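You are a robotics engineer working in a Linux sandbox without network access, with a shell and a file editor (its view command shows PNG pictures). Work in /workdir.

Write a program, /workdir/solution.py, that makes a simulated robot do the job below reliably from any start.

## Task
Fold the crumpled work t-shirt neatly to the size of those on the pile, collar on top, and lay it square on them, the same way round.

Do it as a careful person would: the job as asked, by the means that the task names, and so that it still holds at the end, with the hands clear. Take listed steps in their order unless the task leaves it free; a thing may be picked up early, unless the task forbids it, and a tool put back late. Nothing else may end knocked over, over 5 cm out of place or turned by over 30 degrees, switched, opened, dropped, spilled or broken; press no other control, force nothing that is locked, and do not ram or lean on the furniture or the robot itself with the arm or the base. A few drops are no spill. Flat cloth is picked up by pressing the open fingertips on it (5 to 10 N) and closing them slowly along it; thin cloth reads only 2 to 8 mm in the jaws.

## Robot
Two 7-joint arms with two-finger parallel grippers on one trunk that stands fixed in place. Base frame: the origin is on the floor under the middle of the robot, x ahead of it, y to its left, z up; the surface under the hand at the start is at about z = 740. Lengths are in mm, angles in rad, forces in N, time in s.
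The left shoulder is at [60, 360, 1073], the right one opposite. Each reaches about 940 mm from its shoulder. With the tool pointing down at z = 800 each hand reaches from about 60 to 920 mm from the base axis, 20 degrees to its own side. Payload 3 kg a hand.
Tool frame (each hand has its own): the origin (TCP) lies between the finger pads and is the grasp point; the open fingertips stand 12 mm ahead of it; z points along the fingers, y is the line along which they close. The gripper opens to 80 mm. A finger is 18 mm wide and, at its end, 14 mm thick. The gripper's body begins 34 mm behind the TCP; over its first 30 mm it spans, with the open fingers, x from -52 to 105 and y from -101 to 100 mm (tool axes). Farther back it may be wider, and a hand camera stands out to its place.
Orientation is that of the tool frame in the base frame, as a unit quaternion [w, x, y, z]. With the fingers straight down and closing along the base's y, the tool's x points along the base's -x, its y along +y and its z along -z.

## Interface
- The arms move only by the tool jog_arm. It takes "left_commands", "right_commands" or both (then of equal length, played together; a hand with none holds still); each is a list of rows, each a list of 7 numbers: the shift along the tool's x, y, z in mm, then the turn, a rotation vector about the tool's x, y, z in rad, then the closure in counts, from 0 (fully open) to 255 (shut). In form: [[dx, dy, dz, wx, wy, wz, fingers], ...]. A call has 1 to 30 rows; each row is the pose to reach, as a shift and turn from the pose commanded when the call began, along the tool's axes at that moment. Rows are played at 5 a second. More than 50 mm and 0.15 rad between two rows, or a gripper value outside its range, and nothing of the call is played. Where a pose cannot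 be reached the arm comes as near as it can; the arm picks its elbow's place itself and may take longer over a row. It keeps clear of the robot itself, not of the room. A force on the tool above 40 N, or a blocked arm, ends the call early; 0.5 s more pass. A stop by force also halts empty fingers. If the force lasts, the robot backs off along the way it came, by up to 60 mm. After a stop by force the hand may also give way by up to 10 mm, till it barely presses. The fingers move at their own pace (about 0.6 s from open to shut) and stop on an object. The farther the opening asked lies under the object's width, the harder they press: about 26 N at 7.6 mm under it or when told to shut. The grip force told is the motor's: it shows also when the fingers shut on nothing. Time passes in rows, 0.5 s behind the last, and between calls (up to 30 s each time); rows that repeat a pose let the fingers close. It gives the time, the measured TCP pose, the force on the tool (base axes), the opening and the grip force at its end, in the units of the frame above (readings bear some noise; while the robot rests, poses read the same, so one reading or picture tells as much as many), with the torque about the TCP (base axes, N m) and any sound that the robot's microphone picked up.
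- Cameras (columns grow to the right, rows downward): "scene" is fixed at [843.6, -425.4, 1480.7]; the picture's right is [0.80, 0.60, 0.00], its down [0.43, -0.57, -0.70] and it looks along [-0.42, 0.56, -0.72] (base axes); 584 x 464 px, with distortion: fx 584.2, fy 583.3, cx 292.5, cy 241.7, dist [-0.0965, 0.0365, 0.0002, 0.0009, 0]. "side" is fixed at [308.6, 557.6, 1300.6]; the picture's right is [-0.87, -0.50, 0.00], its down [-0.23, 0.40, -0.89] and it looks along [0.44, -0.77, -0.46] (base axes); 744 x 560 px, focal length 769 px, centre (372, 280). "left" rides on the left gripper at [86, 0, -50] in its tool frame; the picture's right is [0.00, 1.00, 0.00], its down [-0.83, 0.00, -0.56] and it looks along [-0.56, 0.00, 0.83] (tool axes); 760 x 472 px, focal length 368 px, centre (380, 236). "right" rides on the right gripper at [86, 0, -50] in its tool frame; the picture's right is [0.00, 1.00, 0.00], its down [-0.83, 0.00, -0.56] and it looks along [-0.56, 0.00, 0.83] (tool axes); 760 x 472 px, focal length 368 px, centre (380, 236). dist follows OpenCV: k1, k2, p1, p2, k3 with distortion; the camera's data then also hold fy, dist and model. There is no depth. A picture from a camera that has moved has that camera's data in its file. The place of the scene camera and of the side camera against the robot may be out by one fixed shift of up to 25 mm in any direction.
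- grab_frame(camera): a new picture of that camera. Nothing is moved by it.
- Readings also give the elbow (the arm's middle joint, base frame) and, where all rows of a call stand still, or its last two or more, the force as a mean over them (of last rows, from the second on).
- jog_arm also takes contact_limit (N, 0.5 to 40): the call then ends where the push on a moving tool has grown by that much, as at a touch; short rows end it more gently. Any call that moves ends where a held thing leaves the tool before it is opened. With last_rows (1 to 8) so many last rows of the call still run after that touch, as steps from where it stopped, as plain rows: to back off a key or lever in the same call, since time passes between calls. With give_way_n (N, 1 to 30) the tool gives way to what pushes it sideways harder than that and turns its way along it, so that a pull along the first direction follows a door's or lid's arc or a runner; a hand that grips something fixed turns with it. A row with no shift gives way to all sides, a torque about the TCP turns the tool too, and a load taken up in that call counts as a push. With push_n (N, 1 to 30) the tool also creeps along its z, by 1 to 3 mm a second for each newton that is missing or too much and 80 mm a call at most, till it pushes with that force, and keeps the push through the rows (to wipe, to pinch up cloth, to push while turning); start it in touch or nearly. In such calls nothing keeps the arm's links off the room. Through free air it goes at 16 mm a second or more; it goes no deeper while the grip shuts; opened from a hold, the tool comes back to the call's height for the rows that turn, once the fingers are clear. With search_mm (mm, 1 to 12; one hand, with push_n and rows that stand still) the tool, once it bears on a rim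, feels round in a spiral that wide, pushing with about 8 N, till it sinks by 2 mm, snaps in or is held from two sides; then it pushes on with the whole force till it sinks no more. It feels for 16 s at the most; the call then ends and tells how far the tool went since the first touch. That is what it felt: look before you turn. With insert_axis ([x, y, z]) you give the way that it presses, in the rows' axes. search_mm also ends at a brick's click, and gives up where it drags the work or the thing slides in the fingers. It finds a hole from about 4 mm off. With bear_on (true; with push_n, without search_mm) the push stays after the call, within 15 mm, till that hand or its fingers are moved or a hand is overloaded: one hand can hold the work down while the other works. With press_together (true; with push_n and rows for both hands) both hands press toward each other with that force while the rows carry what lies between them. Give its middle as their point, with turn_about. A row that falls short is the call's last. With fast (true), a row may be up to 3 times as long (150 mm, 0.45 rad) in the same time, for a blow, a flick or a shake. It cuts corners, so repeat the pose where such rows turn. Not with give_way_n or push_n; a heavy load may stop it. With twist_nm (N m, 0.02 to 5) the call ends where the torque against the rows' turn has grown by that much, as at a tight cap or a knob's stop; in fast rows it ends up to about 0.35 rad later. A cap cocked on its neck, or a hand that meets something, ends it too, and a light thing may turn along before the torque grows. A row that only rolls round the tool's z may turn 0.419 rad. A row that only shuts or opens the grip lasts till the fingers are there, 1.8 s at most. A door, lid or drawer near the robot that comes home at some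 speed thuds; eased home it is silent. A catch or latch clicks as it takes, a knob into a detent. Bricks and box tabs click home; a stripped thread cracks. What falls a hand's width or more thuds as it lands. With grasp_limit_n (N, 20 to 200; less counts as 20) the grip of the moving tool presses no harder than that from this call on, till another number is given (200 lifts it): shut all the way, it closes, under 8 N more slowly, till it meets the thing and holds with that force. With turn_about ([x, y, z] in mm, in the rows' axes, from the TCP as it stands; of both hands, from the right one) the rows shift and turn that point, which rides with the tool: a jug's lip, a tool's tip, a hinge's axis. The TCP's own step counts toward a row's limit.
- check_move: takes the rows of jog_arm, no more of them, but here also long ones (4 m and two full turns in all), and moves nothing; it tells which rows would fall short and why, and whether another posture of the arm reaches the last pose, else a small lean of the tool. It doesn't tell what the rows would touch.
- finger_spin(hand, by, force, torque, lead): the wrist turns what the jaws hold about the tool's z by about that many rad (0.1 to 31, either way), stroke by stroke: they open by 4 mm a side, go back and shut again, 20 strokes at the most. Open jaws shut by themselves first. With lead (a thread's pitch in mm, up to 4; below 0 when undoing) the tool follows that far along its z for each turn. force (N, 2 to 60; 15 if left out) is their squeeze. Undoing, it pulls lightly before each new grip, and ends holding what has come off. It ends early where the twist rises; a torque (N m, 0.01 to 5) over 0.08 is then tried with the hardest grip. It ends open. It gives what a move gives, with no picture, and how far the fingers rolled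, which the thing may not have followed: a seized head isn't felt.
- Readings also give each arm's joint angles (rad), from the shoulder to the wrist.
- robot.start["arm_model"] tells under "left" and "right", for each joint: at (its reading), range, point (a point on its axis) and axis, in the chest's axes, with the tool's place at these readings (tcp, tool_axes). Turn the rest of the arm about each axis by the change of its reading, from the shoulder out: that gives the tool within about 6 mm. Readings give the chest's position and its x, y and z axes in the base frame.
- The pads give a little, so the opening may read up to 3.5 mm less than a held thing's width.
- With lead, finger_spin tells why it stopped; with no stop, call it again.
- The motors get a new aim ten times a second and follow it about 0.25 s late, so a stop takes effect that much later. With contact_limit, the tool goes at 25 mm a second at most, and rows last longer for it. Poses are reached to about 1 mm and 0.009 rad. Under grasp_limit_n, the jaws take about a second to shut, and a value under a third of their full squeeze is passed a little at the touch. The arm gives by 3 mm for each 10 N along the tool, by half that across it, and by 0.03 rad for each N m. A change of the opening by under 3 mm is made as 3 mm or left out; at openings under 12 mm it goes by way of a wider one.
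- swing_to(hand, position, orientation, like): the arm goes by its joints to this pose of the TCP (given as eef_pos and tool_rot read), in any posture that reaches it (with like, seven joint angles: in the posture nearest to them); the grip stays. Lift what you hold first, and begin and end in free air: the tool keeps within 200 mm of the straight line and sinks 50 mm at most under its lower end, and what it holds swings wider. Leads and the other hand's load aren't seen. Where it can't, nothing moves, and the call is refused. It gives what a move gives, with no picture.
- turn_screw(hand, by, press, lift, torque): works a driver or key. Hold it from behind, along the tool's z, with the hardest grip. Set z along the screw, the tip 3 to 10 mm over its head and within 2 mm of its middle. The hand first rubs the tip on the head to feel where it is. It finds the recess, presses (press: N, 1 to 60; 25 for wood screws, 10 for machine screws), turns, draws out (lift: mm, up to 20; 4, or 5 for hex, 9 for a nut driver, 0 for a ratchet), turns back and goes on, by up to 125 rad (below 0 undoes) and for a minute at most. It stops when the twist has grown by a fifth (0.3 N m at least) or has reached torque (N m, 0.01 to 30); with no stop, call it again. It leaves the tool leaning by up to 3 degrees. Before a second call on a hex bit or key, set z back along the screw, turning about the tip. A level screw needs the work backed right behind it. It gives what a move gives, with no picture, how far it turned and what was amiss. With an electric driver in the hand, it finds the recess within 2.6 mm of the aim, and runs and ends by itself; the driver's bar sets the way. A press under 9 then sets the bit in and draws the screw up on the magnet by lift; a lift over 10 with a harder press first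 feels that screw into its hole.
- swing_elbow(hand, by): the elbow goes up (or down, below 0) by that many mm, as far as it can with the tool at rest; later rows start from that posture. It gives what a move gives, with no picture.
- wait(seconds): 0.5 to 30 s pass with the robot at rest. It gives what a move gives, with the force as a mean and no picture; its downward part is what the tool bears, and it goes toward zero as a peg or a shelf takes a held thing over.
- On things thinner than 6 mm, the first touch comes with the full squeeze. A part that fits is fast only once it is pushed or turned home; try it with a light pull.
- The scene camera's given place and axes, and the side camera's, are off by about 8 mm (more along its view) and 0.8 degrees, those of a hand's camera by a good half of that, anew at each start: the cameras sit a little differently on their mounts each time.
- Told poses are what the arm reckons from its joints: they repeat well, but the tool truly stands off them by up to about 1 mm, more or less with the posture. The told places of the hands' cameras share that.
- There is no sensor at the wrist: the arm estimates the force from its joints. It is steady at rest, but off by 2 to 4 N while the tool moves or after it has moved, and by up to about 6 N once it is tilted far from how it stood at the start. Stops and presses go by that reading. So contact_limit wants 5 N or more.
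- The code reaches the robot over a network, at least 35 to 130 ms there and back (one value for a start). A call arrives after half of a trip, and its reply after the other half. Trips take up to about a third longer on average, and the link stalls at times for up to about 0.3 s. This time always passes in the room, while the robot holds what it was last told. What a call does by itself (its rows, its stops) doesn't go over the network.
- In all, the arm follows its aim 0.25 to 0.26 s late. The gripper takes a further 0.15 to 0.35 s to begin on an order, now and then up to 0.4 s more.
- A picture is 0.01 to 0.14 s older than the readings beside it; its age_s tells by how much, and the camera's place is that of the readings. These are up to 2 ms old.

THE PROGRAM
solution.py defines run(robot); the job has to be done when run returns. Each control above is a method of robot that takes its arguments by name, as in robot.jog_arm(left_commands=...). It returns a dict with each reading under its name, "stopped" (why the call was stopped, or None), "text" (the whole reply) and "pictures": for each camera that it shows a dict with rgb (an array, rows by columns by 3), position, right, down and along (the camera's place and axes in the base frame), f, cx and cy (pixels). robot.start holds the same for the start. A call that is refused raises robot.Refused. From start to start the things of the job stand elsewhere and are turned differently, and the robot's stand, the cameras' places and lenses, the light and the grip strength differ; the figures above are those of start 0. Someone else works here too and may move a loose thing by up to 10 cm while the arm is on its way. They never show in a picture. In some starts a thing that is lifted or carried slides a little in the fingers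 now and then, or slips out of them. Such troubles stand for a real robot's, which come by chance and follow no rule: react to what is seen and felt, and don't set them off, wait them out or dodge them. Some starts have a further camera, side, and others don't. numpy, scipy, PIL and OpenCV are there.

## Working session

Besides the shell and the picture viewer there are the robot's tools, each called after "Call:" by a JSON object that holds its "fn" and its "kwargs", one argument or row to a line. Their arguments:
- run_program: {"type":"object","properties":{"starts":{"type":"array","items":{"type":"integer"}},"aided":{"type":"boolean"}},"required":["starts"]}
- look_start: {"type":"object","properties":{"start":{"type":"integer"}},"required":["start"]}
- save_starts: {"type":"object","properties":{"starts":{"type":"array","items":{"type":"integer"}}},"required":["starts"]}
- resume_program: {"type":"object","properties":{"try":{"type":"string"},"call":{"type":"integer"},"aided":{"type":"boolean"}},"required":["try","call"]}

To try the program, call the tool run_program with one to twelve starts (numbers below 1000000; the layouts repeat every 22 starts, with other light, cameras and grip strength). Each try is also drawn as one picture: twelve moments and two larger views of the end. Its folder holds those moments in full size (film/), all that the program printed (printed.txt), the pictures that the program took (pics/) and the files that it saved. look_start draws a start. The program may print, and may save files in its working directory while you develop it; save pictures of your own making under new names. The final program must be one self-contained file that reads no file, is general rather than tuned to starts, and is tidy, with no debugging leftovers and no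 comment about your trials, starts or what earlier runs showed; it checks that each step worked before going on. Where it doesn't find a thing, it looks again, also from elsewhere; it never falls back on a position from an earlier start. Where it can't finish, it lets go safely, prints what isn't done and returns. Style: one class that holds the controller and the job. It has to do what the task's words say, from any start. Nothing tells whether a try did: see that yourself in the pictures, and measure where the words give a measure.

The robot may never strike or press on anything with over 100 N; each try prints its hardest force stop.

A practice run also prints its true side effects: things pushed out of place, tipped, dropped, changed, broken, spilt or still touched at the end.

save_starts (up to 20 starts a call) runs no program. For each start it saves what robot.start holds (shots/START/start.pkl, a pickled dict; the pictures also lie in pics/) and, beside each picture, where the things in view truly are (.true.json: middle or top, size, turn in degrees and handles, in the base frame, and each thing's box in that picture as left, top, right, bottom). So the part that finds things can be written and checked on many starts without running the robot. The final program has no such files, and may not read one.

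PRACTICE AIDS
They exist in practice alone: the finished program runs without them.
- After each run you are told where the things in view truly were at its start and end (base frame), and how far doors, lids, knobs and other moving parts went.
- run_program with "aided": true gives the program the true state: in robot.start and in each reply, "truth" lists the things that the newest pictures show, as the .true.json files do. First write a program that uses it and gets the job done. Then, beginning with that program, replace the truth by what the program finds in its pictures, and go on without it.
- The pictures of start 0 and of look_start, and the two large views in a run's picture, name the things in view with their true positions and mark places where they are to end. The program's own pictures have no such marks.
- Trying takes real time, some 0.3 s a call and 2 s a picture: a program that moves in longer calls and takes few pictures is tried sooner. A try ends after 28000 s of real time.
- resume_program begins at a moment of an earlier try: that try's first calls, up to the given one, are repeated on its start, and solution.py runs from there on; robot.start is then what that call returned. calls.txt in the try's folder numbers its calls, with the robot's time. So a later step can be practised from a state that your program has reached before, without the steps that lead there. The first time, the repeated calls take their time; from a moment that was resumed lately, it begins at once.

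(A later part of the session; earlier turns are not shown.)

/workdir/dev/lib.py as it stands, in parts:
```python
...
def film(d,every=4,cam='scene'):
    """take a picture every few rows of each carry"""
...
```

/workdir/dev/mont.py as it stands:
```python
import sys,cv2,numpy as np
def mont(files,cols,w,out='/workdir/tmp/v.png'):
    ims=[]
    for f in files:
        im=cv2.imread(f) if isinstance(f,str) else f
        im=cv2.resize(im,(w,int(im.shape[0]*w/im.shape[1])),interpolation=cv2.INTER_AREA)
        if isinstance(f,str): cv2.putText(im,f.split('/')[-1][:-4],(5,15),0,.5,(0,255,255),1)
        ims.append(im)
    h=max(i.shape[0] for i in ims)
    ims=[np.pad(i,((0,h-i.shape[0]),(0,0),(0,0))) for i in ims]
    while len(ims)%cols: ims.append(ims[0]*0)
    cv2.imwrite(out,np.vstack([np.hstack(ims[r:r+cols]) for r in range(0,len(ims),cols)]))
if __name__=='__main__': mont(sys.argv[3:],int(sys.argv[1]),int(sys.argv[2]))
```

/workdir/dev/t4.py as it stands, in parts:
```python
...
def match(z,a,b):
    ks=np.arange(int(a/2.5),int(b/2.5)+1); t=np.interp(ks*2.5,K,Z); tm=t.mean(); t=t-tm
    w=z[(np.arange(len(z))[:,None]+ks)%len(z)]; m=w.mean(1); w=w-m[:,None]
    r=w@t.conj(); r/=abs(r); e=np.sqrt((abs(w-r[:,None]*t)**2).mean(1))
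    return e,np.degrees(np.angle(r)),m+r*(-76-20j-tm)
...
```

View /workdir/tmp/v.png

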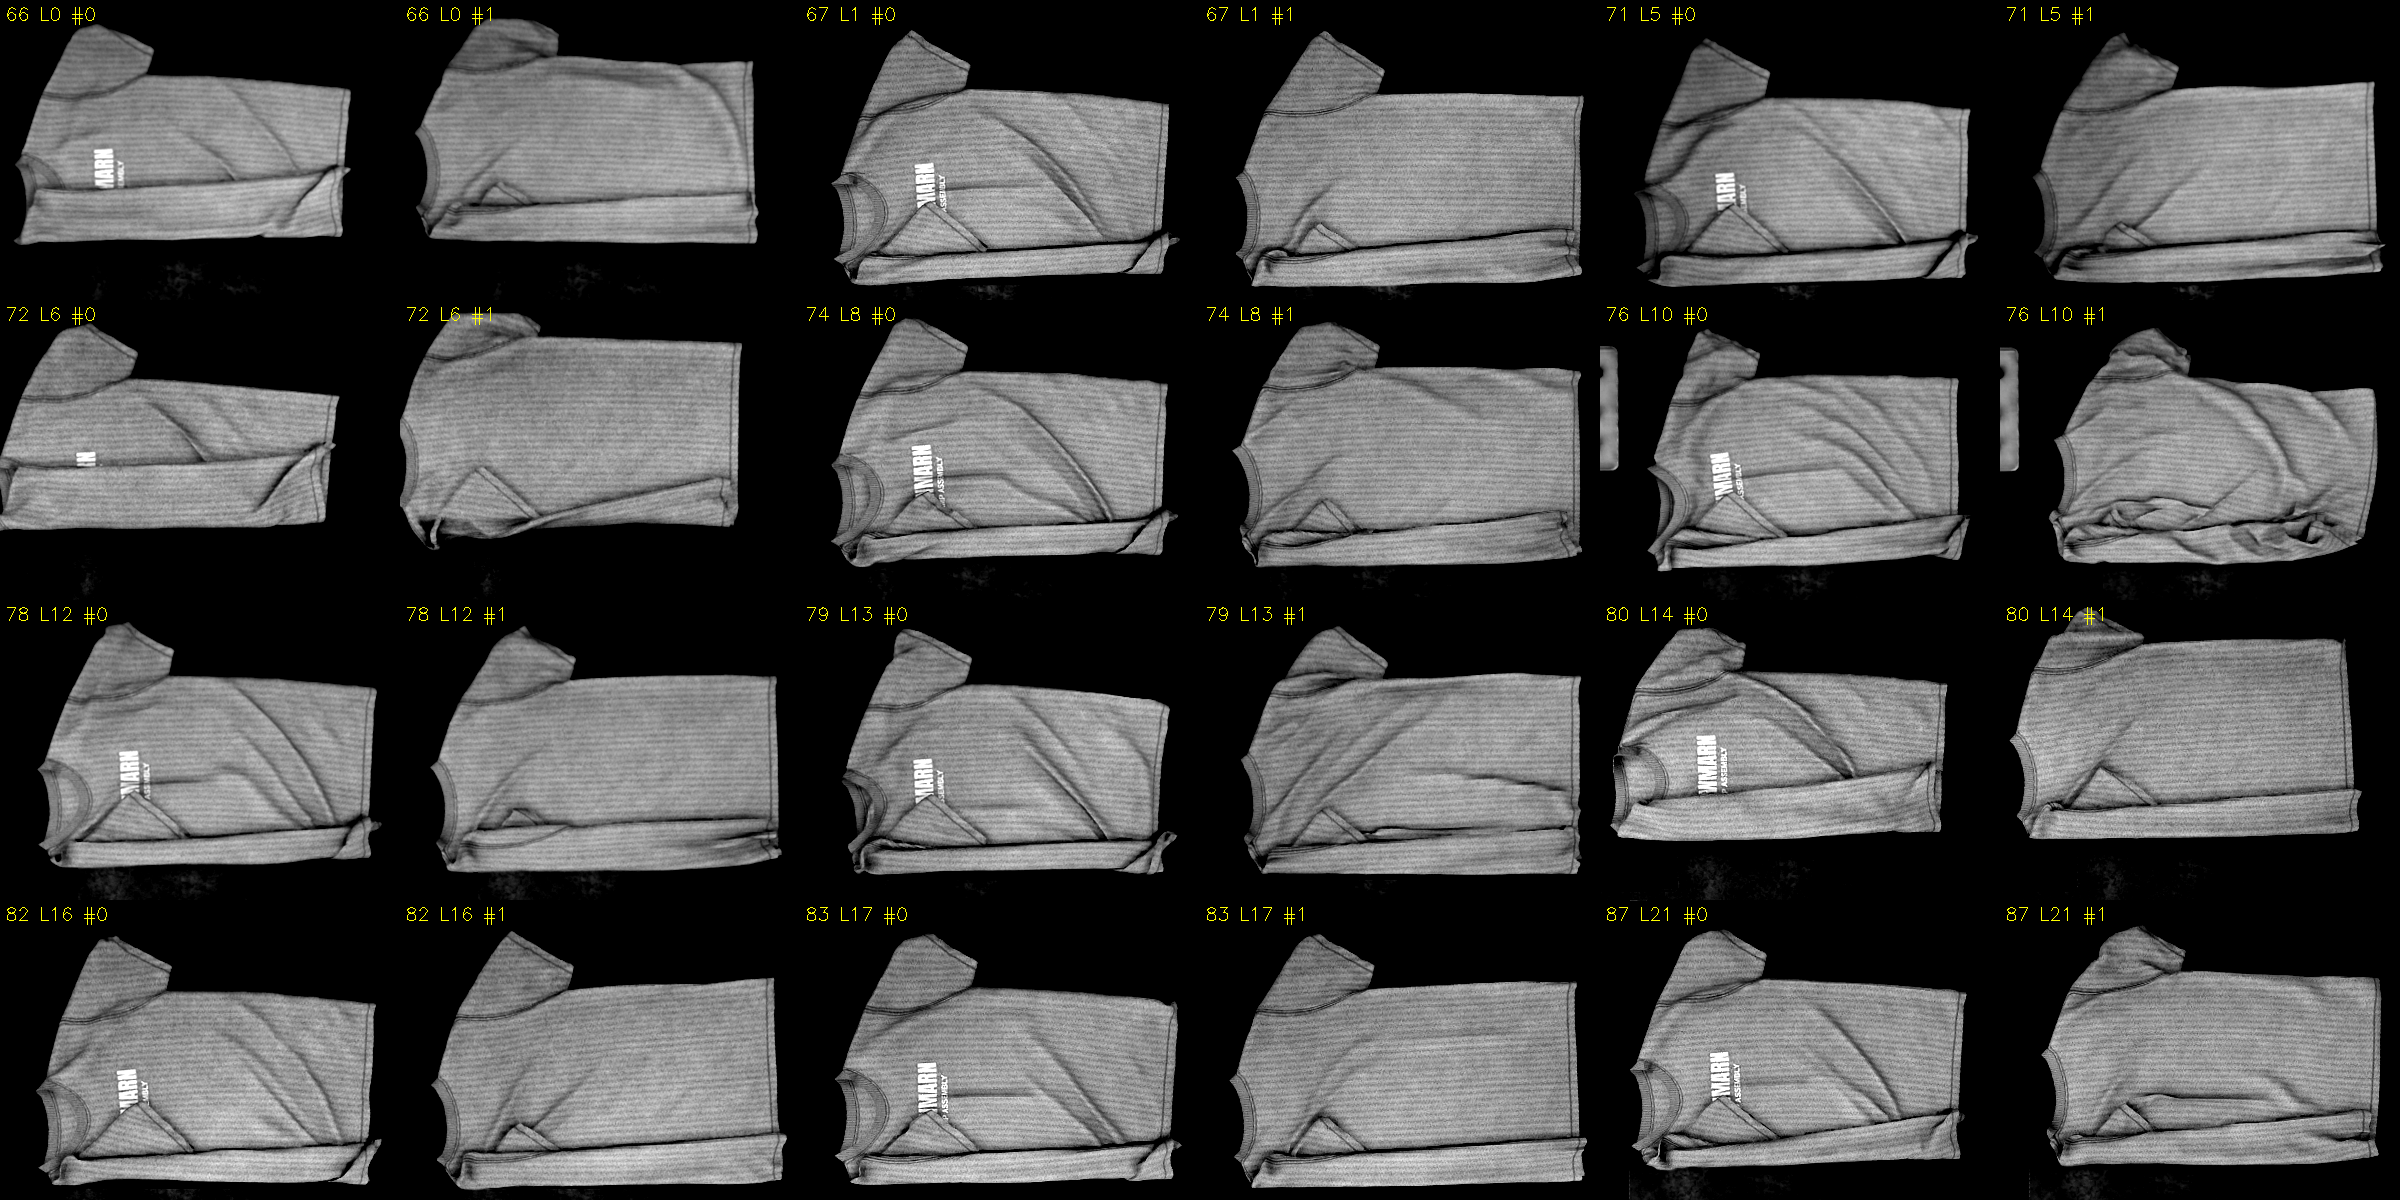

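```bash
cd /workdir; python3 - <<'E'
import glob,re,numpy as np
rows=[]
for d in sorted(glob.glob('/workdir/runs/07[13]_start*')):
    L=open(d+'/log.txt').read().splitlines(); T=[]; k=0; pin=None; span=None
    for i,l in enumerate(L):
        m=re.search(r'\. (\w+) l:\[(\S+) (\S+) (\S+)\] F\[(\S+), (\S+), (\S+)\] w(\S+) r:\[(\S+) (\S+) (\S+)\] F\[(\S+), (\S+), (\S+)\] w(\S+)',l)
        if m:
            g=m.groups()
            if g[0]=='pinch': pin=np.hypot(float(g[1])-float(g[8]),float(g[2])-float(g[9]))
            if g[0]=='lift_by_side': T=[]
            if g[0] in('lift_by_side','lay_by_side'): T.append((float(g[12])-float(g[5]))/2); span=float(g[2])-float(g[9]); w=g[7],g[14]
        if re.match(r'\d+ marks',l):
            if k and T:
                nxt=L[i+2] if 'flat' in L[i+2] else ''
                if nxt: rows.append((np.mean(T),d[-11:],k,round(pin),span,T,w,l.split()[-1],nxt.split('flat')[1]))
            k+=1; T=[]
for r in sorted(rows): print(round(r[0],1),*r[1:])
E
```

```text
-1.2 071_start53 8 543 572.0 [-1.0, -1.5, -2.0, -0.5] ('3.0', '4.0') 246156  [-147 -141 -139 -137 -135] [257 331 205 223 233] [235 -650]
-1.1 071_start53 1 539 564.0 [-1.5, -1.5, 0.0, -1.5] ('3.0', '3.0') 280272  [-164 -170 -170 -168 -156] [330 318 250 248 244] [242 -668]
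0.4 071_start46 5 560 587.0 [0.0, 0.0, 1.0, 0.5] ('3.1', '3.1') 247788  [-131 -125 -121 -121 -113] [261 321 233 245 271] [273 -634]
0.6 071_start53 5 575 602.0 [0.0, 1.5, 0.5, 0.5] ('3.0', '3.2') 265900  [-161 -163 -163 -159 -151] [257 313 233 231 241] [227 -673]
0.9 073_start82 1 604 617.0 [1.0, 3.0, 0.0, -0.5] ('3.2', '2.2') 284308  [-131 -127 -125 -123 -123] [319 349 275 281 285] [291 -680]
1.1 073_start72 1 597 613.0 [2.0, 1.0, 0.0, 1.5] ('2.8', '2.6') 267644  [-161 -149 -129 -121 -123] [281 303 255 251 247] [241 -695]
1.1 073_start74 1 588 618.0 [1.0, 0.5, 2.0, 1.0] ('2.4', '3.7') 277980  [-155 -153 -151 -151 -147] [283 325 245 245 243] [233 -691]
1.1 073_start83 1 595 618.0 [2.0, 1.0, 0.5, 1.0] ('3.3', '2.7') 286524  [-139 -137 -135 -133 -129] [303 345 265 271 277] [273 -689]
1.4 071_start53 3 586 613.0 [1.0, 1.0, 2.0, 1.5] ('2.2', '4.0') 265896  [-165 -169 -169 -167 -161] [239 311 227 219 207] [199 -693]
1.4 073_start66 1 591 616.0 [2.5, 1.0, 1.5, 0.5] ('3.6', '2.8') 258604  [-143 -143 -145 -147 -147] [265 305 231 221 217] [219 -678]
1.4 073_start80 1 604 618.0 [1.0, 0.5, 2.0, 2.0] ('3.0', '2.5') 269460  [-123 -121 -119 -117 -113] [295 307 275 281 281] [280 -666]
1.5 071_start46 3 562 590.0 [2.0, 0.0, 2.0, 2.0] ('2.7', '3.1') 270124  [-151 -157 -155 -149 -143] [265 305 239 251 261] [257 -664]
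2.0 071_start50 1 606 633.0 [2.5, 3.5, 1.5, 0.5] ('2.7', '3.8') 267756  [-145 -137 -131 -129 -127] [277 309 253 253 249] [243 -698]
2.1 073_start76 3 569 618.0 [2.0, 2.0, 2.5, 2.0] ('3.0', '3.0') 254716  [-109 -103 -101 -99 -95] [305 335 267 279 299] [297 -632]
2.1 073_start78 1 590 617.0 [1.5, 3.0, 2.0, 2.0] ('4.2', '3.8') 273848  [-133 -131 -129 -129 -123] [283 331 259 263 265] [259 -687]
2.4 071_start44 10 572 601.0 [3.0, 2.5, 2.0, 2.0] ('2.8', '3.8') 237564  [-127 -133 -111 -121 -121] [261 311 223 213 227] [225 -676]
2.4 071_start58 6 583 609.0 [2.0, 2.0, 3.5, 2.0] ('2.9', '4.3') 249744  [-179 -147 -131 -119 -119] [245 309 221 223 221] [211 -681]
2.6 073_start79 1 579 620.0 [2.5, 2.5, 3.0, 2.5] ('3.0', '3.0') 276368  [-153 -153 -153 -155 -153] [269 329 243 247 251] [245 -678]
2.9 071_start48 1 596 625.0 [3.0, 4.0, 2.5, 2.0] ('3.4', '3.7') 274240  [-137 -137 -133 -131 -129] [259 335 251 253 253] [255 -686]
3.0 073_start72 3 578 617.0 [3.0, 3.0, 4.0, 2.0] ('3.2', '3.6') 244660  [-147 -141 -101 -107 -113] [245 269 243 249 249] [237 -680]
3.2 071_start44 8 578 605.0 [3.5, 3.5, 3.5, 2.5] ('3.1', '3.1') 249628  [-125 -131 -107 -113 -115] [273 325 245 247 261] [259 -660]
3.2 071_start64 1 586 613.0 [4.0, 2.5, 4.0, 2.5] ('2.9', '3.6') 272588  [-137 -139 -139 -133 -131] [273 335 259 257 257] [251 -682]
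3.4 071_start47 1 592 622.0 [2.5, 3.0, 3.5, 4.5] ('3.2', '4.1') 262136  [-131 -129 -131 -123 -121] [271 323 255 257 259] [263 -667]
3.4 071_start51 1 598 624.0 [4.0, 4.0, 2.5, 3.0] ('2.9', '3.2') 277864  [-151 -147 -145 -141 -135] [287 335 257 263 261] [260 -684]
3.5 071_start63 1 588 618.0 [3.5, 4.0, 3.5, 3.0] ('4.0', '3.1') 274216  [-143 -145 -141 -139 -139] [269 337 243 247 245] [243 -692]
3.6 071_start46 1 599 628.0 [4.5, 3.0, 3.5, 3.5] ('3.1', '2.7') 272496  [-127 -125 -119 -113 -107] [309 337 269 275 287] [286 -666]
3.6 071_start55 1 600 624.0 [5.0, 2.0, 3.5, 4.0] ('3.2', '3.2') 270204  [-133 -129 -131 -127 -127] [301 341 251 249 247] [245 -680]
3.6 073_start71 1 593 618.0 [3.5, 4.0, 4.5, 2.5] ('4.0', '3.4') 274740  [-137 -137 -135 -129 -125] [285 337 257 257 261] [265 -685]
4.1 071_start44 3 599 628.0 [4.0, 4.5, 4.0, 4.0] ('2.8', '3.1') 261564  [-133 -121 -101 -99 -103] [297 341 265 265 269] [270 -668]
4.1 073_start72 5 555 617.0 [4.0, 4.5, 4.0, 4.0] ('3.4', '2.6') 234856  [-123 -121 -119 -117 -115] [247 269 227 247 261] [269 -621]
4.4 071_start58 2 592 618.0 [5.0, 3.5, 4.5, 4.5] ('4.5', '2.9') 256224  [-125 -105 -93 -89 -91] [307 335 265 263 265] [269 -683]
4.5 073_start87 1 588 617.0 [5.0, 3.5, 4.5, 5.0] ('2.4', '3.4') 262460  [-143 -141 -145 -143 -139] [267 317 243 237 235] [227 -671]
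4.6 071_start58 4 605 633.0 [5.5, 5.0, 4.0, 4.0] ('2.7', '3.8') 258892  [-145 -125 -109 -97 -95] [287 331 251 261 261] [263 -671]
4.9 071_start59 1 599 627.0 [4.0, 6.5, 5.0, 4.0] ('2.3', '2.6') 270028  [-141 -139 -141 -135 -127] [275 337 251 243 247] [241 -687]
4.9 073_start67 1 584 618.0 [5.0, 5.5, 4.0, 5.0] ('3.2', '3.8') 272200  [-139 -139 -137 -135 -133] [275 343 247 247 243] [239 -695]
5.1 071_start44 5 602 631.0 [5.5, 5.0, 5.0, 5.0] ('3.5', '3.1') 256828  [-149 -117 -107 -93 -97] [291 335 251 267 271] [271 -669]
5.8 073_start76 5 561 617.0 [6.0, 5.5, 6.5, 5.0] ('4.2', '3.8') 237500  [-135 -143 -145 -151 -153] [227 265 215 217 211] [201 -667]
8.5 073_start76 1 546 618.0 [7.5, 8.0, 9.0, 9.5] ('4.2', '4.2') 238048  [-171 -171 -175 -167 -147] [225 297 199 187 177] [177 -645]
```

```bash
cd /workdir; sed -n '/^382 TROUBLE/,/^602 /p' runs/073_start72/log.txt | grep -v -E 'stretch|pull|free_hands' | cut -c1-215; python3 dev/at.py 073 'tail*' 6 2.4 400 1050 -300 650 745 72
```

```text
382 TROUBLE the shirt does not come to lie smooth and face down
392   T 19 [[826 -82 742] [573 -92 715] [653 429 751] [886 378 741]] neck [673 542 744] open 0.63 top 775 box 
392 neck [1.58 [[736 558] [588 554]]]
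392 heap 1 [736 532]
397   . pinch l:[736 531 764] F[0, 2, 0] w49.8 r:[400 -540 1150] F[-1, 1, 0] w80.0 
399   . pinch l:[737 532 755] F[-2, 2, 6] w49.8 r:[400 -540 1150] F[-1, 0, 0] w80.0 
406   . pinch l:[737 532 756] F[0, 2, 7] w3.2 r:[400 -540 1150] F[0, -1, 2] w80.0 
407   . spread l:[736 532 811] F[0, 0, -2] w2.8 r:[400 -540 1150] F[0, -1, 1] w80.0 
410   T 20 [[826 -82 742] [573 -92 715] [653 429 751] [886 378 741]] neck [693 545 784] open 0.63 top 810 box 
410 pile [[815 -444] 1.2]
410 edge 578 near 545 hem -118
419   . hang_and_trail l:[670 -29 1540] F[1, 1, -3] w3.0 r:[400 -540 1150] F[0, -1, 0] w80.0 
420   . hang_and_trail l:[670 -29 1540] F[1, 2, -4] w3.0 r:[400 -540 1150] F[0, -1, 0] w80.0 
424   . hang_and_trail l:[668 399 1250] F[1, 0, -2] w2.8 r:[400 -540 1150] F[1, 0, 1] w80.0 
427   T 21 [[728 168 741] [595 -5 757] [631 404 821] [758 392 949]] neck [677 425 1194] open 0.23 top 1247 box [[754 409 941] [633 451 984] [574 -7 754] [760 86 751]]
427 tail right [606 -15.77]
430   . pinch l:[668 399 1250] F[0, 1, -1] w2.8 r:[606 -3.8 761] F[-2, 0, 1] w35.8 
432   . pinch l:[668 399 1250] F[0, 1, -1] w2.8 r:[606 -3.3 756] F[0, 0, 6] w35.8 
434   . pinch l:[668 399 1250] F[0, 1, -1] w2.8 r:[606 -2.5 756] F[-1, 2, 7] w2.4 
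435   . spread l:[668 399 1250] F[0, 2, -1] w2.8 r:[605 -2.7 873] F[-1, -1, 0] w2.4 
437   . spread l:[668 399 1250] F[1, 2, 0] w80.0 r:[605 -2.5 872] F[-1, -1, 0] w2.4 
444   . hang_and_trail l:[401 540 1150] F[3, 1, -2] w80.0 r:[667 162 1518] F[0, 1, 0] w2.2 
445   . hang_and_trail l:[401 540 1150] F[3, 2, -2] w80.0 r:[667 162 1518] F[0, 1, 0] w2.2 
448   . hang_and_trail l:[401 540 1150] F[2, 2, -1] w80.0 r:[667 -157 1250] F[0, 0, 0] w2.2 
451   T 22 [[700 -216 932] [673 -156 1237] [668 -76 741] [757 67 741]] neck [587 144 742] open 0.19 top 1247 box [[712 -217 867] [708 176 751] [557 183 744] [628 -195 852]]
451 tail left [620 188]
455   . pinch l:[619 176 760] F[2, 2, 0] w35.6 r:[667 -157 1249] F[0, 2, 1] w2.2 
456   . pinch l:[619 177 756] F[-1, 2, 7] w35.6 r:[667 -157 1250] F[0, 2, 0] w2.2 
459   . pinch l:[620 176 755] F[-1, 3, 8] w2.2 r:[667 -157 1250] F[0, 2, 0] w2.2 
463   . lay_diagonal l:[638 493 1276] F[1, 0, -1] w2.2 r:[640 -118 1280] F[0, 0, 0] w2.2 
478   . lay_diagonal l:[899 642 1270] F[-1, -2, -1] w2.2 r:[898 -118 1271] F[-3, 0, 1] w2.2 
482   . lay_diagonal l:[501 644 773] F[4, -1, 0] w2.2 r:[502 -120 773] F[2, 1, 2] w2.2 
484   . let_go l:[501 645 773] F[2, 1, 0] w34.2 r:[502 -120 773] F[0, -1, 1] w2.2 
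486   . let_go l:[502 644 863] F[1, 2, -1] w34.2 r:[502 -120 774] F[-2, 1, 1] w2.2 
491   T 23 [[763 69 742] [501 -118 759] [749 311 741] [695 514 755]] neck [585 588 746] open 0.46 top 774 box [[805 104 745] [695 514 755] [477 595 754] [502 -132 754]]
491 neck [3.5 None]
491 edge target 630 [[700 466] [-0.92 -0.4] [-66 -51 -36 -21 -6.27]]
491 shoulder [63 69]
491 TROUBLE the shoulder does not show on the spread shirt
496   . spread l:[400 540 1150] F[3, 0, -1] w80.0 r:[502 -120 774] F[0, 1, 0] w2.2 
502   . hang_and_trail l:[400 540 1150] F[2, 2, 0] w80.0 r:[666 161 1519] F[0, 0, -1] w2.2 
503   . hang_and_trail l:[400 540 1150] F[2, 2, 0] w80.0 r:[666 161 1519] F[0, -2, 1] w2.2 
506   . hang_and_trail l:[400 540 1150] F[1, 2, -1] w80.0 r:[668 -158 1251] F[0, 0, -1] w2.2 
509   T 24 [[685 -232 933] [675 -158 1238] [628 -83 741] [670 130 741]] neck [626 133 745] open 0.18 top 1248 box [[695 -241 867] [653 217 748] [583 201 759] [668 -228 874]]
509 tail left [638 224]
512   . pinch l:[635 211 760] F[2, 2, 1] w36.4 r:[668 -159 1251] F[-1, 0, 0] w2.2 
513   . pinch l:[636 210 755] F[0, 2, 4] w36.4 r:[668 -159 1251] F[-1, 0, 0] w2.2 
520   . pinch l:[638 210 756] F[2, 2, 7] w0.0 r:[668 -159 1250] F[0, 0, -1] w2.2 
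520 missed [left]
522   . pinch l:[635 210 782] F[2, 2, -1] w36.0 r:[668 -159 1250] F[0, -1, -1] w2.2 
523   . pinch l:[635 205 760] F[1, 1, 0] w44.0 r:[668 -159 1250] F[0, -2, 0] w2.2 
524   . pinch l:[636 204 755] F[-1, 2, 6] w44.0 r:[668 -159 1250] F[0, -2, 0] w2.2 
528   . pinch l:[636 204 756] F[0, 0, 6] w2.0 r:[668 -159 1250] F[-1, -1, 0] w2.2 
531   . lay_diagonal l:[640 492 1275] F[0, -1, -1] w1.8 r:[640 -118 1280] F[0, 1, 0] w2.2 
546   . lay_diagonal l:[899 643 1272] F[0, -3, 0] w1.8 r:[898 -117 1272] F[-2, 3, -2] w2.2 
551   . lay_diagonal l:[499 642 774] F[1, -2, 0] w2.0 r:[503 -118 772] F[0, 2, 1] w2.2 
553   . let_go l:[500 642 774] F[0, 1, -1] w35.0 r:[504 -118 772] F[1, 0, 1] w2.2 
554   . let_go l:[500 643 863] F[1, 1, -2] w35.0 r:[504 -118 772] F[-1, 0, 0] w2.2 
558   T 25 [[755 83 742] [503 -116 758] [740 298 741] [656 511 766]] neck [598 584 753] open 0.46 top 776 box [[806 129 746] [648 546 763] [473 586 757] [504 -130 750]]
558 neck [3.5 None]
558 edge target 630 [[713 460] [-0.74 -0.67] [-48 -33 -17.56 -2.56 12.44]]
558 shoulder [62 68]
558 TROUBLE the shoulder does not show on the spread shirt
570   T 26 [[746 79 742] [581 -87 619] [740 298 741] [656 511 766]] neck [596 583 753] open 0.39 top 777 box [[799 122 744] [632 558 758] [472 581 757] [568 -117 658]]
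570 neck [3.5 None]
570 heap -1 [586 -31]
575   . pinch l:[585 -30 764] F[2, 2, -1] w49.8 r:[400 -540 1150] F[-2, -1, 0] w80.0 
576   . pinch l:[586 -31 754] F[0, 4, 4] w49.6 r:[400 -540 1150] F[-2, -1, 1] w80.0 
578   . pinch l:[585 -32 755] F[-2, 2, 8] w1.8 r:[400 -540 1150] F[-1, -1, 0] w80.0 
578 missed [left]
580   . pinch l:[585 -31 781] F[2, 2, -2] w50.2 r:[400 -540 1150] F[-3, 0, 1] w80.0 
581   . pinch l:[583 -24 765] F[1, 1, 0] w58.2 r:[400 -540 1150] F[-2, 0, 1] w80.0 
583   . pinch l:[583 -24 754] F[-1, 2, 4] w58.0 r:[400 -540 1150] F[-2, 1, 2] w80.0 
590   . pinch l:[580 -25 754] F[-6, 4, 8] w4.0 r:[400 -540 1150] F[-2, 1, 2] w80.0 
591   . spread l:[583 -24 812] F[2, 2, -2] w3.0 r:[400 -540 1150] F[-1, 0, 0] w80.0 
594   T 27 [[716 55 742] [563 -80 655] [740 298 741] [656 511 766]] neck [596 583 753] open 0.38 top 810 box [[775 91 744] [632 558 758] [472 581 757] [581 -105 641]]
594 pile [[814 -444] 1.47]
594 edge 578 near 545 hem -118
602   . hang_and_trail l:[669 -32 1539] F[1, 2, -3] w3.2 r:[400 -540 1150] F[0, -1, 1] w80.0 
5
```

View /workdir/tmp/v.png

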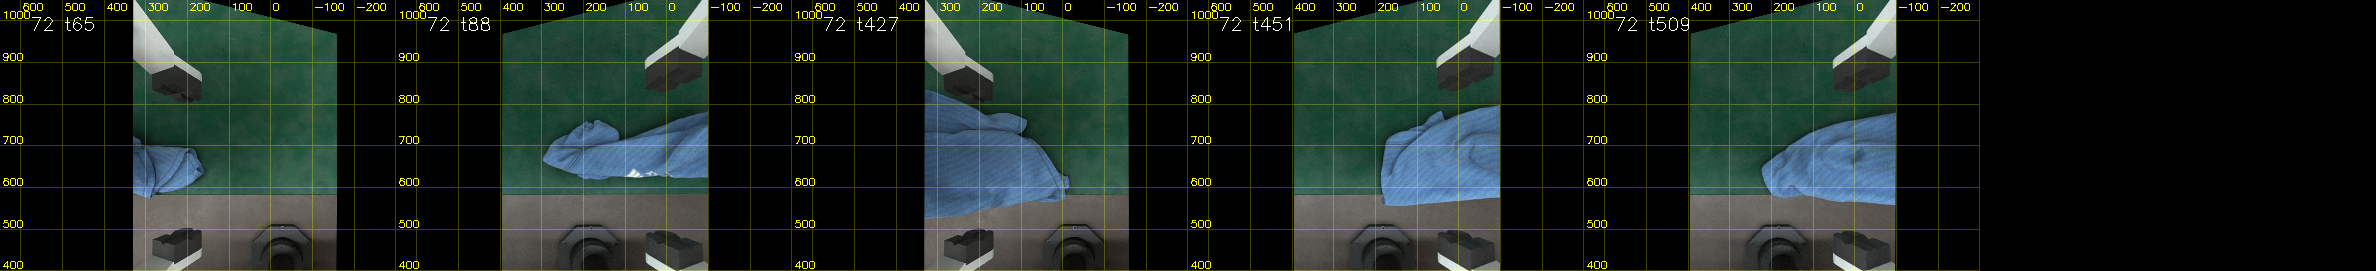

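```bash
cd /workdir; sed -n '/^347 stack/,$p' runs/073_start71/log.txt | grep -v '  T ' | cut -c1-190;  sed -n '/^362 stack/,$p' runs/073_start67/log.txt | grep -v '  T '| cut -c1-190; grep -h -E '\. shove' runs/073_start{66,74,78,79,80,82,83,87}/log.txt | grep -o 'r:.*' | awk 'NR%3==2' | cut -c1-80; grep -n -i "stop" runs/073_start71/calls.txt | cut -c1-400 | head
```

```text
347 stack [[-19.53 -2.65] -0.26] over [1.66 4.95 9.63 1.84] pokes [1.94 15.31 17.58 8.08]
347 shove -90 414 [666 50 759] [667 -388 759]
352   . shove l:[400 540 1150] F[-2, 0, 1] w34.4 r:[666 50 759] F[1, 0, 1] w76.6 
358   . shove l:[400 540 1150] F[0, 0, 1] w34.4 r:[668 -207 769] F[2, 1, 1] w76.6 stopped in row 26 (right hand): the force on the tool passed its limit at 40 N (the readings are from after 
358 jam
359   . shove l:[400 540 1150] F[-1, -2, 2] w34.4 r:[668 -219 769] F[0, 0, 3] w76.6 stopped in row 4 (right hand): the force on the tool passed its limit at 40 N (the readings are from after
359 jam
360   . shove l:[400 539 1151] F[-1, -1, 2] w34.4 r:[669 -228 769] F[0, 0, 4] w76.4 stopped in row 4 (right hand): the force on the tool passed its limit at 40 N (the readings are from after
360 jam
362   . shove l:[400 540 1150] F[-1, 1, 3] w34.4 r:[668 -213 898] F[1, 0, 0] w76.6 
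364 pile [[673 -385] 0.04]
364 shove -90 158 [673 -204 759] [673 -388 759]
368   . shove l:[400 540 1151] F[1, -2, 3] w34.4 r:[674 -204 760] F[1, 0, 2] w76.6 
372   . shove l:[400 540 1150] F[0, 0, 2] w34.4 r:[672 -387 759] F[1, 3, 1] w76.6 
373   . shove l:[400 540 1150] F[1, -1, 1] w34.4 r:[671 -372 888] F[1, 0, 0] w76.6 
375 pile [[673 -549] -0.79]
375 returned [[673 -549] -0.79] [[672 -543] 2.06]
377   . free_hands l:[400 540 1150] F[0, -1, 0] w80.0 r:[583 -542 1271] F[1, 0, 0] w76.6 
378   . free_hands l:[400 540 1150] F[0, -1, 0] w80.0 r:[583 -542 1271] F[1, 0, 0] w79.6 
362 stack [[-13.46 1.89] -4.4] over [-0.16 9.67 16.93 2.15] pokes [1.07 15.33 21 10.12]
362 shove -90 422 [631 51 759] [705 -390 759]
367   . shove l:[400 540 1150] F[0, 1, 0] w34.1 r:[632 51 758] F[0, 1, 0] w77.0 
374   . shove l:[400 540 1150] F[-1, -2, 0] w34.1 r:[686 -279 760] F[-1, 3, 0] w77.0 
376   . shove l:[400 540 1150] F[-1, 0, 0] w34.1 r:[705 -385 760] F[0, 2, -1] w77.0 stopped in row 10 (right hand): the force on the tool passed its limit at 40 N (the readings are from afte
376 jam
377   . shove l:[400 540 1150] F[-1, 0, 0] w34.1 r:[706 -388 759] F[0, 4, 0] w77.0 
378   . shove l:[400 540 1150] F[0, -1, 0] w34.1 r:[702 -374 888] F[1, 0, 0] w77.0 
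381 pile [[738 -534] 11.26]
381 returned [[738 -534] 11.26] [[734 -542] 11.48]
383   . free_hands l:[400 540 1150] F[-1, -2, -1] w79.7 r:[647 -540 1270] F[0, 1, 0] w77.0 
384   . free_hands l:[400 540 1150] F[-1, -2, -1] w79.7 r:[647 -540 1270] F[0, 1, 0] w79.8 
r:[806 -369 759] F[0, -2, 0] w76.4 
r:[783 -105 759] F[0, -3, -1] w77.2 
r:[727 -621 757] F[0, -1, 0] w77.2 
r:[794 -298 890] F[1, 0, 0] w77.2 
r:[774 -277 888] F[0, 1, 2] w77.0 
r:[740 -283 758] F[-2, -3, -2] w77.1 
r:[716 -377 759] F[-1, 3, -2] w76.6 
r:[649 -303 759] F[-2, 0, 0] w76.6 
r:[619 51 758] F[-1, 0, -1] w76.9 
r:[632 -280 889] F[-1, 0, -2] w76.9 
r:[840 -284 758] F[-2, -2, 0] w77.0 
r:[820 -351 759] F[-1, 3, 2] w77.2 
r:[709 -634 758] F[0, 0, 2] w76.9 
r:[745 -298 888] F[2, -2, -1] w76.9 
r:[727 -288 889] F[1, -1, 0] w76.7 
r:[692 -281 758] F[1, -2, 0] w76.5 
r:[681 -305 759] F[0, 5, 0] w77.1 
r:[784 -621 758] F[0, 2, 0] w76.8 
r:[802 -298 890] F[2, 2, 2] w76.8 
r:[789 -274 888] F[0, 1, -1] w76.8 
```

```bash
cd /workdir; ls runs/073_start83/film runs/073_start79/film; python3 - <<'E'
import cv2,numpy as np
ims=[cv2.imread(f'/workdir/runs/073_start{s}/film.png')[600:1000] for s in (83,79,82,67)]
cv2.imwrite('/workdir/tmp/v.png',np.vstack([np.hstack(ims[:2]),np.hstack(ims[2:])]))
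E
```

```text
runs/073_start79/film:
00_0s.png
01_18s.png
02_41s.png
03_60s.png
04_84s.png
05_113s.png
06_139s.png
07_181s.png
08_215s.png
09_262s.png
10_324s.png
11_373s.png

runs/073_start83/film:
00_0s.png
01_18s.png
02_44s.png
03_64s.png
04_98s.png
05_116s.png
06_151s.png
07_181s.png
08_229s.png
09_276s.png
10_352s.png
11_407s.png
```

View /workdir/tmp/v.png

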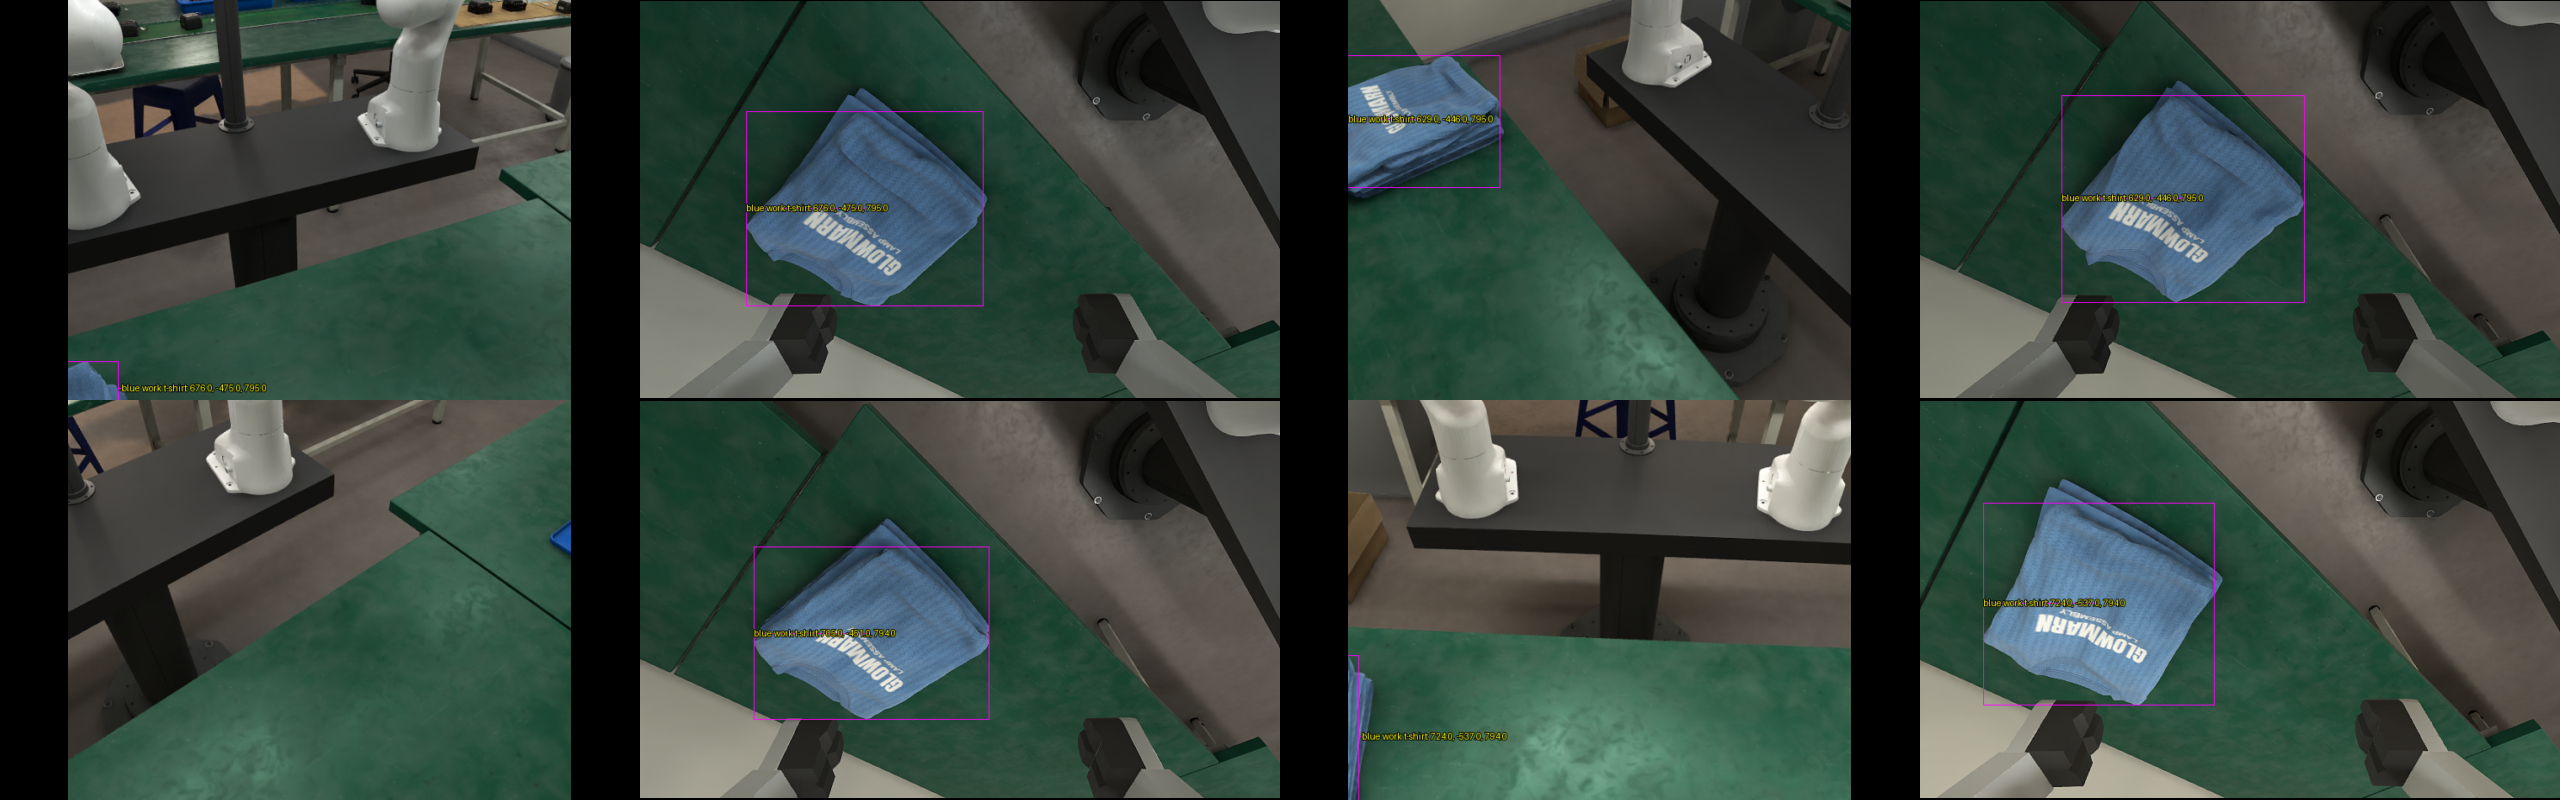

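```bash
cd /workdir; cat > dev/ends.py <<'E'
import glob,re,sys,numpy as np
for d in sorted(glob.glob(f'/workdir/runs/{sys.argv[1]}_start*'),key=lambda d:int(d.split('start')[-1])):
    L=open(d+'/log.txt').read().splitlines(); P=[]; T=None; last=None
    for l in L:
        if '  P ' in l:
            v=[float(x) for x in re.findall(r'-?\d+\.?\d*',l)][1:]
            if v[2]>760: last=v
            else: low=v
        if '  T ' in l: T=l
        if re.match(r'\d+ stack',l):
            if last is None: print(d[-8:],'no P'); continue
            c=np.array(last[:2]); a=np.radians(last[3]+90); R=np.array([[np.cos(a),np.sin(a)],[-np.sin(a),np.cos(a)]])
            v=[float(x) for x in re.findall(r'-?\d+\.?\d*',T.split('[',1)[1])]
            own=np.array(v[:12]).reshape(4,3); neck=np.array(v[12:15]); box=np.array(v[17:29]).reshape(4,3)
            f=lambda p:((p[...,:2]-c)@R.T).round().astype(int).tolist()
            print(d[-8:],'neck',f(neck),'box',sorted(f(box)),'hem',f(own[:2]),'top',v[16],'| est',[x for x in L if ' pile [' in x and int(x.split()[0])<int(l.split()[0])][-1],last[:4])
E
python3 dev/ends.py 073
```

```text
_start66 no P
_start67 no P
_start71 no P
_start74 no P
_start78 no P
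_start79 no P
_start80 no P
_start82 no P
_start83 no P
_start87 no P
```

```bash
cd /workdir; grep -c '  P ' runs/073_start8*/log.txt; grep -h '  P ' runs/07*/log.txt | head; for s in 66 78 79 82 83 87; do grep -E '  T |pile \[|stack|bias' runs/073_start$s/log.txt | grep -B2 -A0 stack | cut -c1-250; done
```

```text
runs/073_start80/log.txt:0
runs/073_start82/log.txt:0
runs/073_start83/log.txt:0
runs/073_start87/log.txt:0
396   P [692 -130 769] -88 [760 779]
396   P [699 -128 749] -89 [736 762]
404   P [692 -130 769] -88 [760 779]
404   P [699 -128 749] -89 [736 762]
407   P [692 -130 769] -88 [760 779]
407   P [699 -128 749] -89 [736 762]
338   T 20 [[698 499 750] [616 453 774] [621 387 745] [733 418 750]] neck [659 518 742] open 0.27 top 824 box [[775 200 751] [774 511 757] [526 511 753] [519 175 764]]
381   T 21 [[801 -60 781] [751 -188 793] [752 -167 800] [767 -52 800]] neck [857 -126 781] open 0.28 top 825 box [[857 -9 791] [510 -6 808] [503 -252 799] [837 -268 790]]
381 stack [[-24 10.63] -4.18] over [-0.58 3.03 -1.12 -4.26] pokes [3.76 10.66 6.21 2.24]
336   T 20 [[577 428 749] [519 343 759] [570 346 753] [661 389 753]] neck [591 483 742] open 0.26 top 802 box [[712 159 772] [667 509 745] [459 475 749] [452 152 764]]
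378   T 21 [[794 -66 782] [758 -200 797] [764 -152 788] [781 -52 787]] neck [874 -107 779] open 0.29 top 822 box [[863 -260 778] [846 27 777] [514 -24 803] [522 -266 794]]
378 stack [[-31 9.92] -4.47] over [4.39 11.75 4.74 10.81] pokes [2.14 17.65 7.51 14.01]
314   T 19 [[591 406 765] [532 411 769] [561 328 748] [637 363 760]] neck [596 456 742] open 0.27 top 804 box [[701 129 763] [702 458 747] [436 433 751] [449 134 747]]
352   T 20 [[713 -48 781] [724 -186 787] [725 -177 803] [706 -53 795]] neck [800 -91 781] open 0.28 top 825 box [[787 -255 790] [813 -19 781] [446 -31 811] [471 -267 798]]
352 stack [[-15.55 16.94] -0.3] over [3.37 -4.15 10.86 -2.9] pokes [3.17 16.96 9.61 6.03]
356   T 20 [[531 401 761] [549 424 780] [545 350 745] [636 399 750]] neck [566 479 742] open 0.25 top 801 box [[686 152 757] [672 486 748] [439 459 749] [443 144 759]]
403   T 21 [[787 -101 783] [771 -176 784] [776 -195 801] [779 -73 786]] neck [856 -116 781] open 0.28 top 822 box [[848 9 786] [503 -6 800] [495 -233 813] [819 -270 778]]
403 stack [[-18.02 -11.78] 1.14] over [-2.72 7 -3.31 2.83] pokes [1.86 14.36 5.13 7.41]
342   T 19 [[532 426 751] [560 442 767] [559 339 745] [623 402 749]] neck [568 482 742] open 0.26 top 799 box [[672 152 762] [667 493 747] [432 461 765] [446 151 759]]
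384   T 20 [[770 -86 782] [790 -171 794] [760 -152 807] [762 -51 788]] neck [851 -115 781] open 0.27 top 822 box [[820 -265 787] [830 24 781] [497 -31 818] [520 -258 804]]
384 stack [[-13.01 -4.19] 4.04] over [2.36 -6.15 10 0.72] pokes [2.11 11.44 19.06 6.69]
340   T 20 [[643 420 750] [589 384 770] [581 339 745] [663 360 749]] neck [623 453 742] open 0.27 top 801 box [[745 135 745] [726 451 749] [473 446 744] [470 126 756]]
385   T 21 [[786 -42 784] [760 -186 786] [762 -179 793] [761 -62 800]] neck [858 -110 781] open 0.29 top 823 box [[847 -258 801] [859 -10 793] [514 -6 804] [509 -267 796]]
385 stack [[-25 5.77] -4.53] over [-4.19 6.54 0.06 -3.26] pokes [0.84 18.87 1.87 4.47]
```

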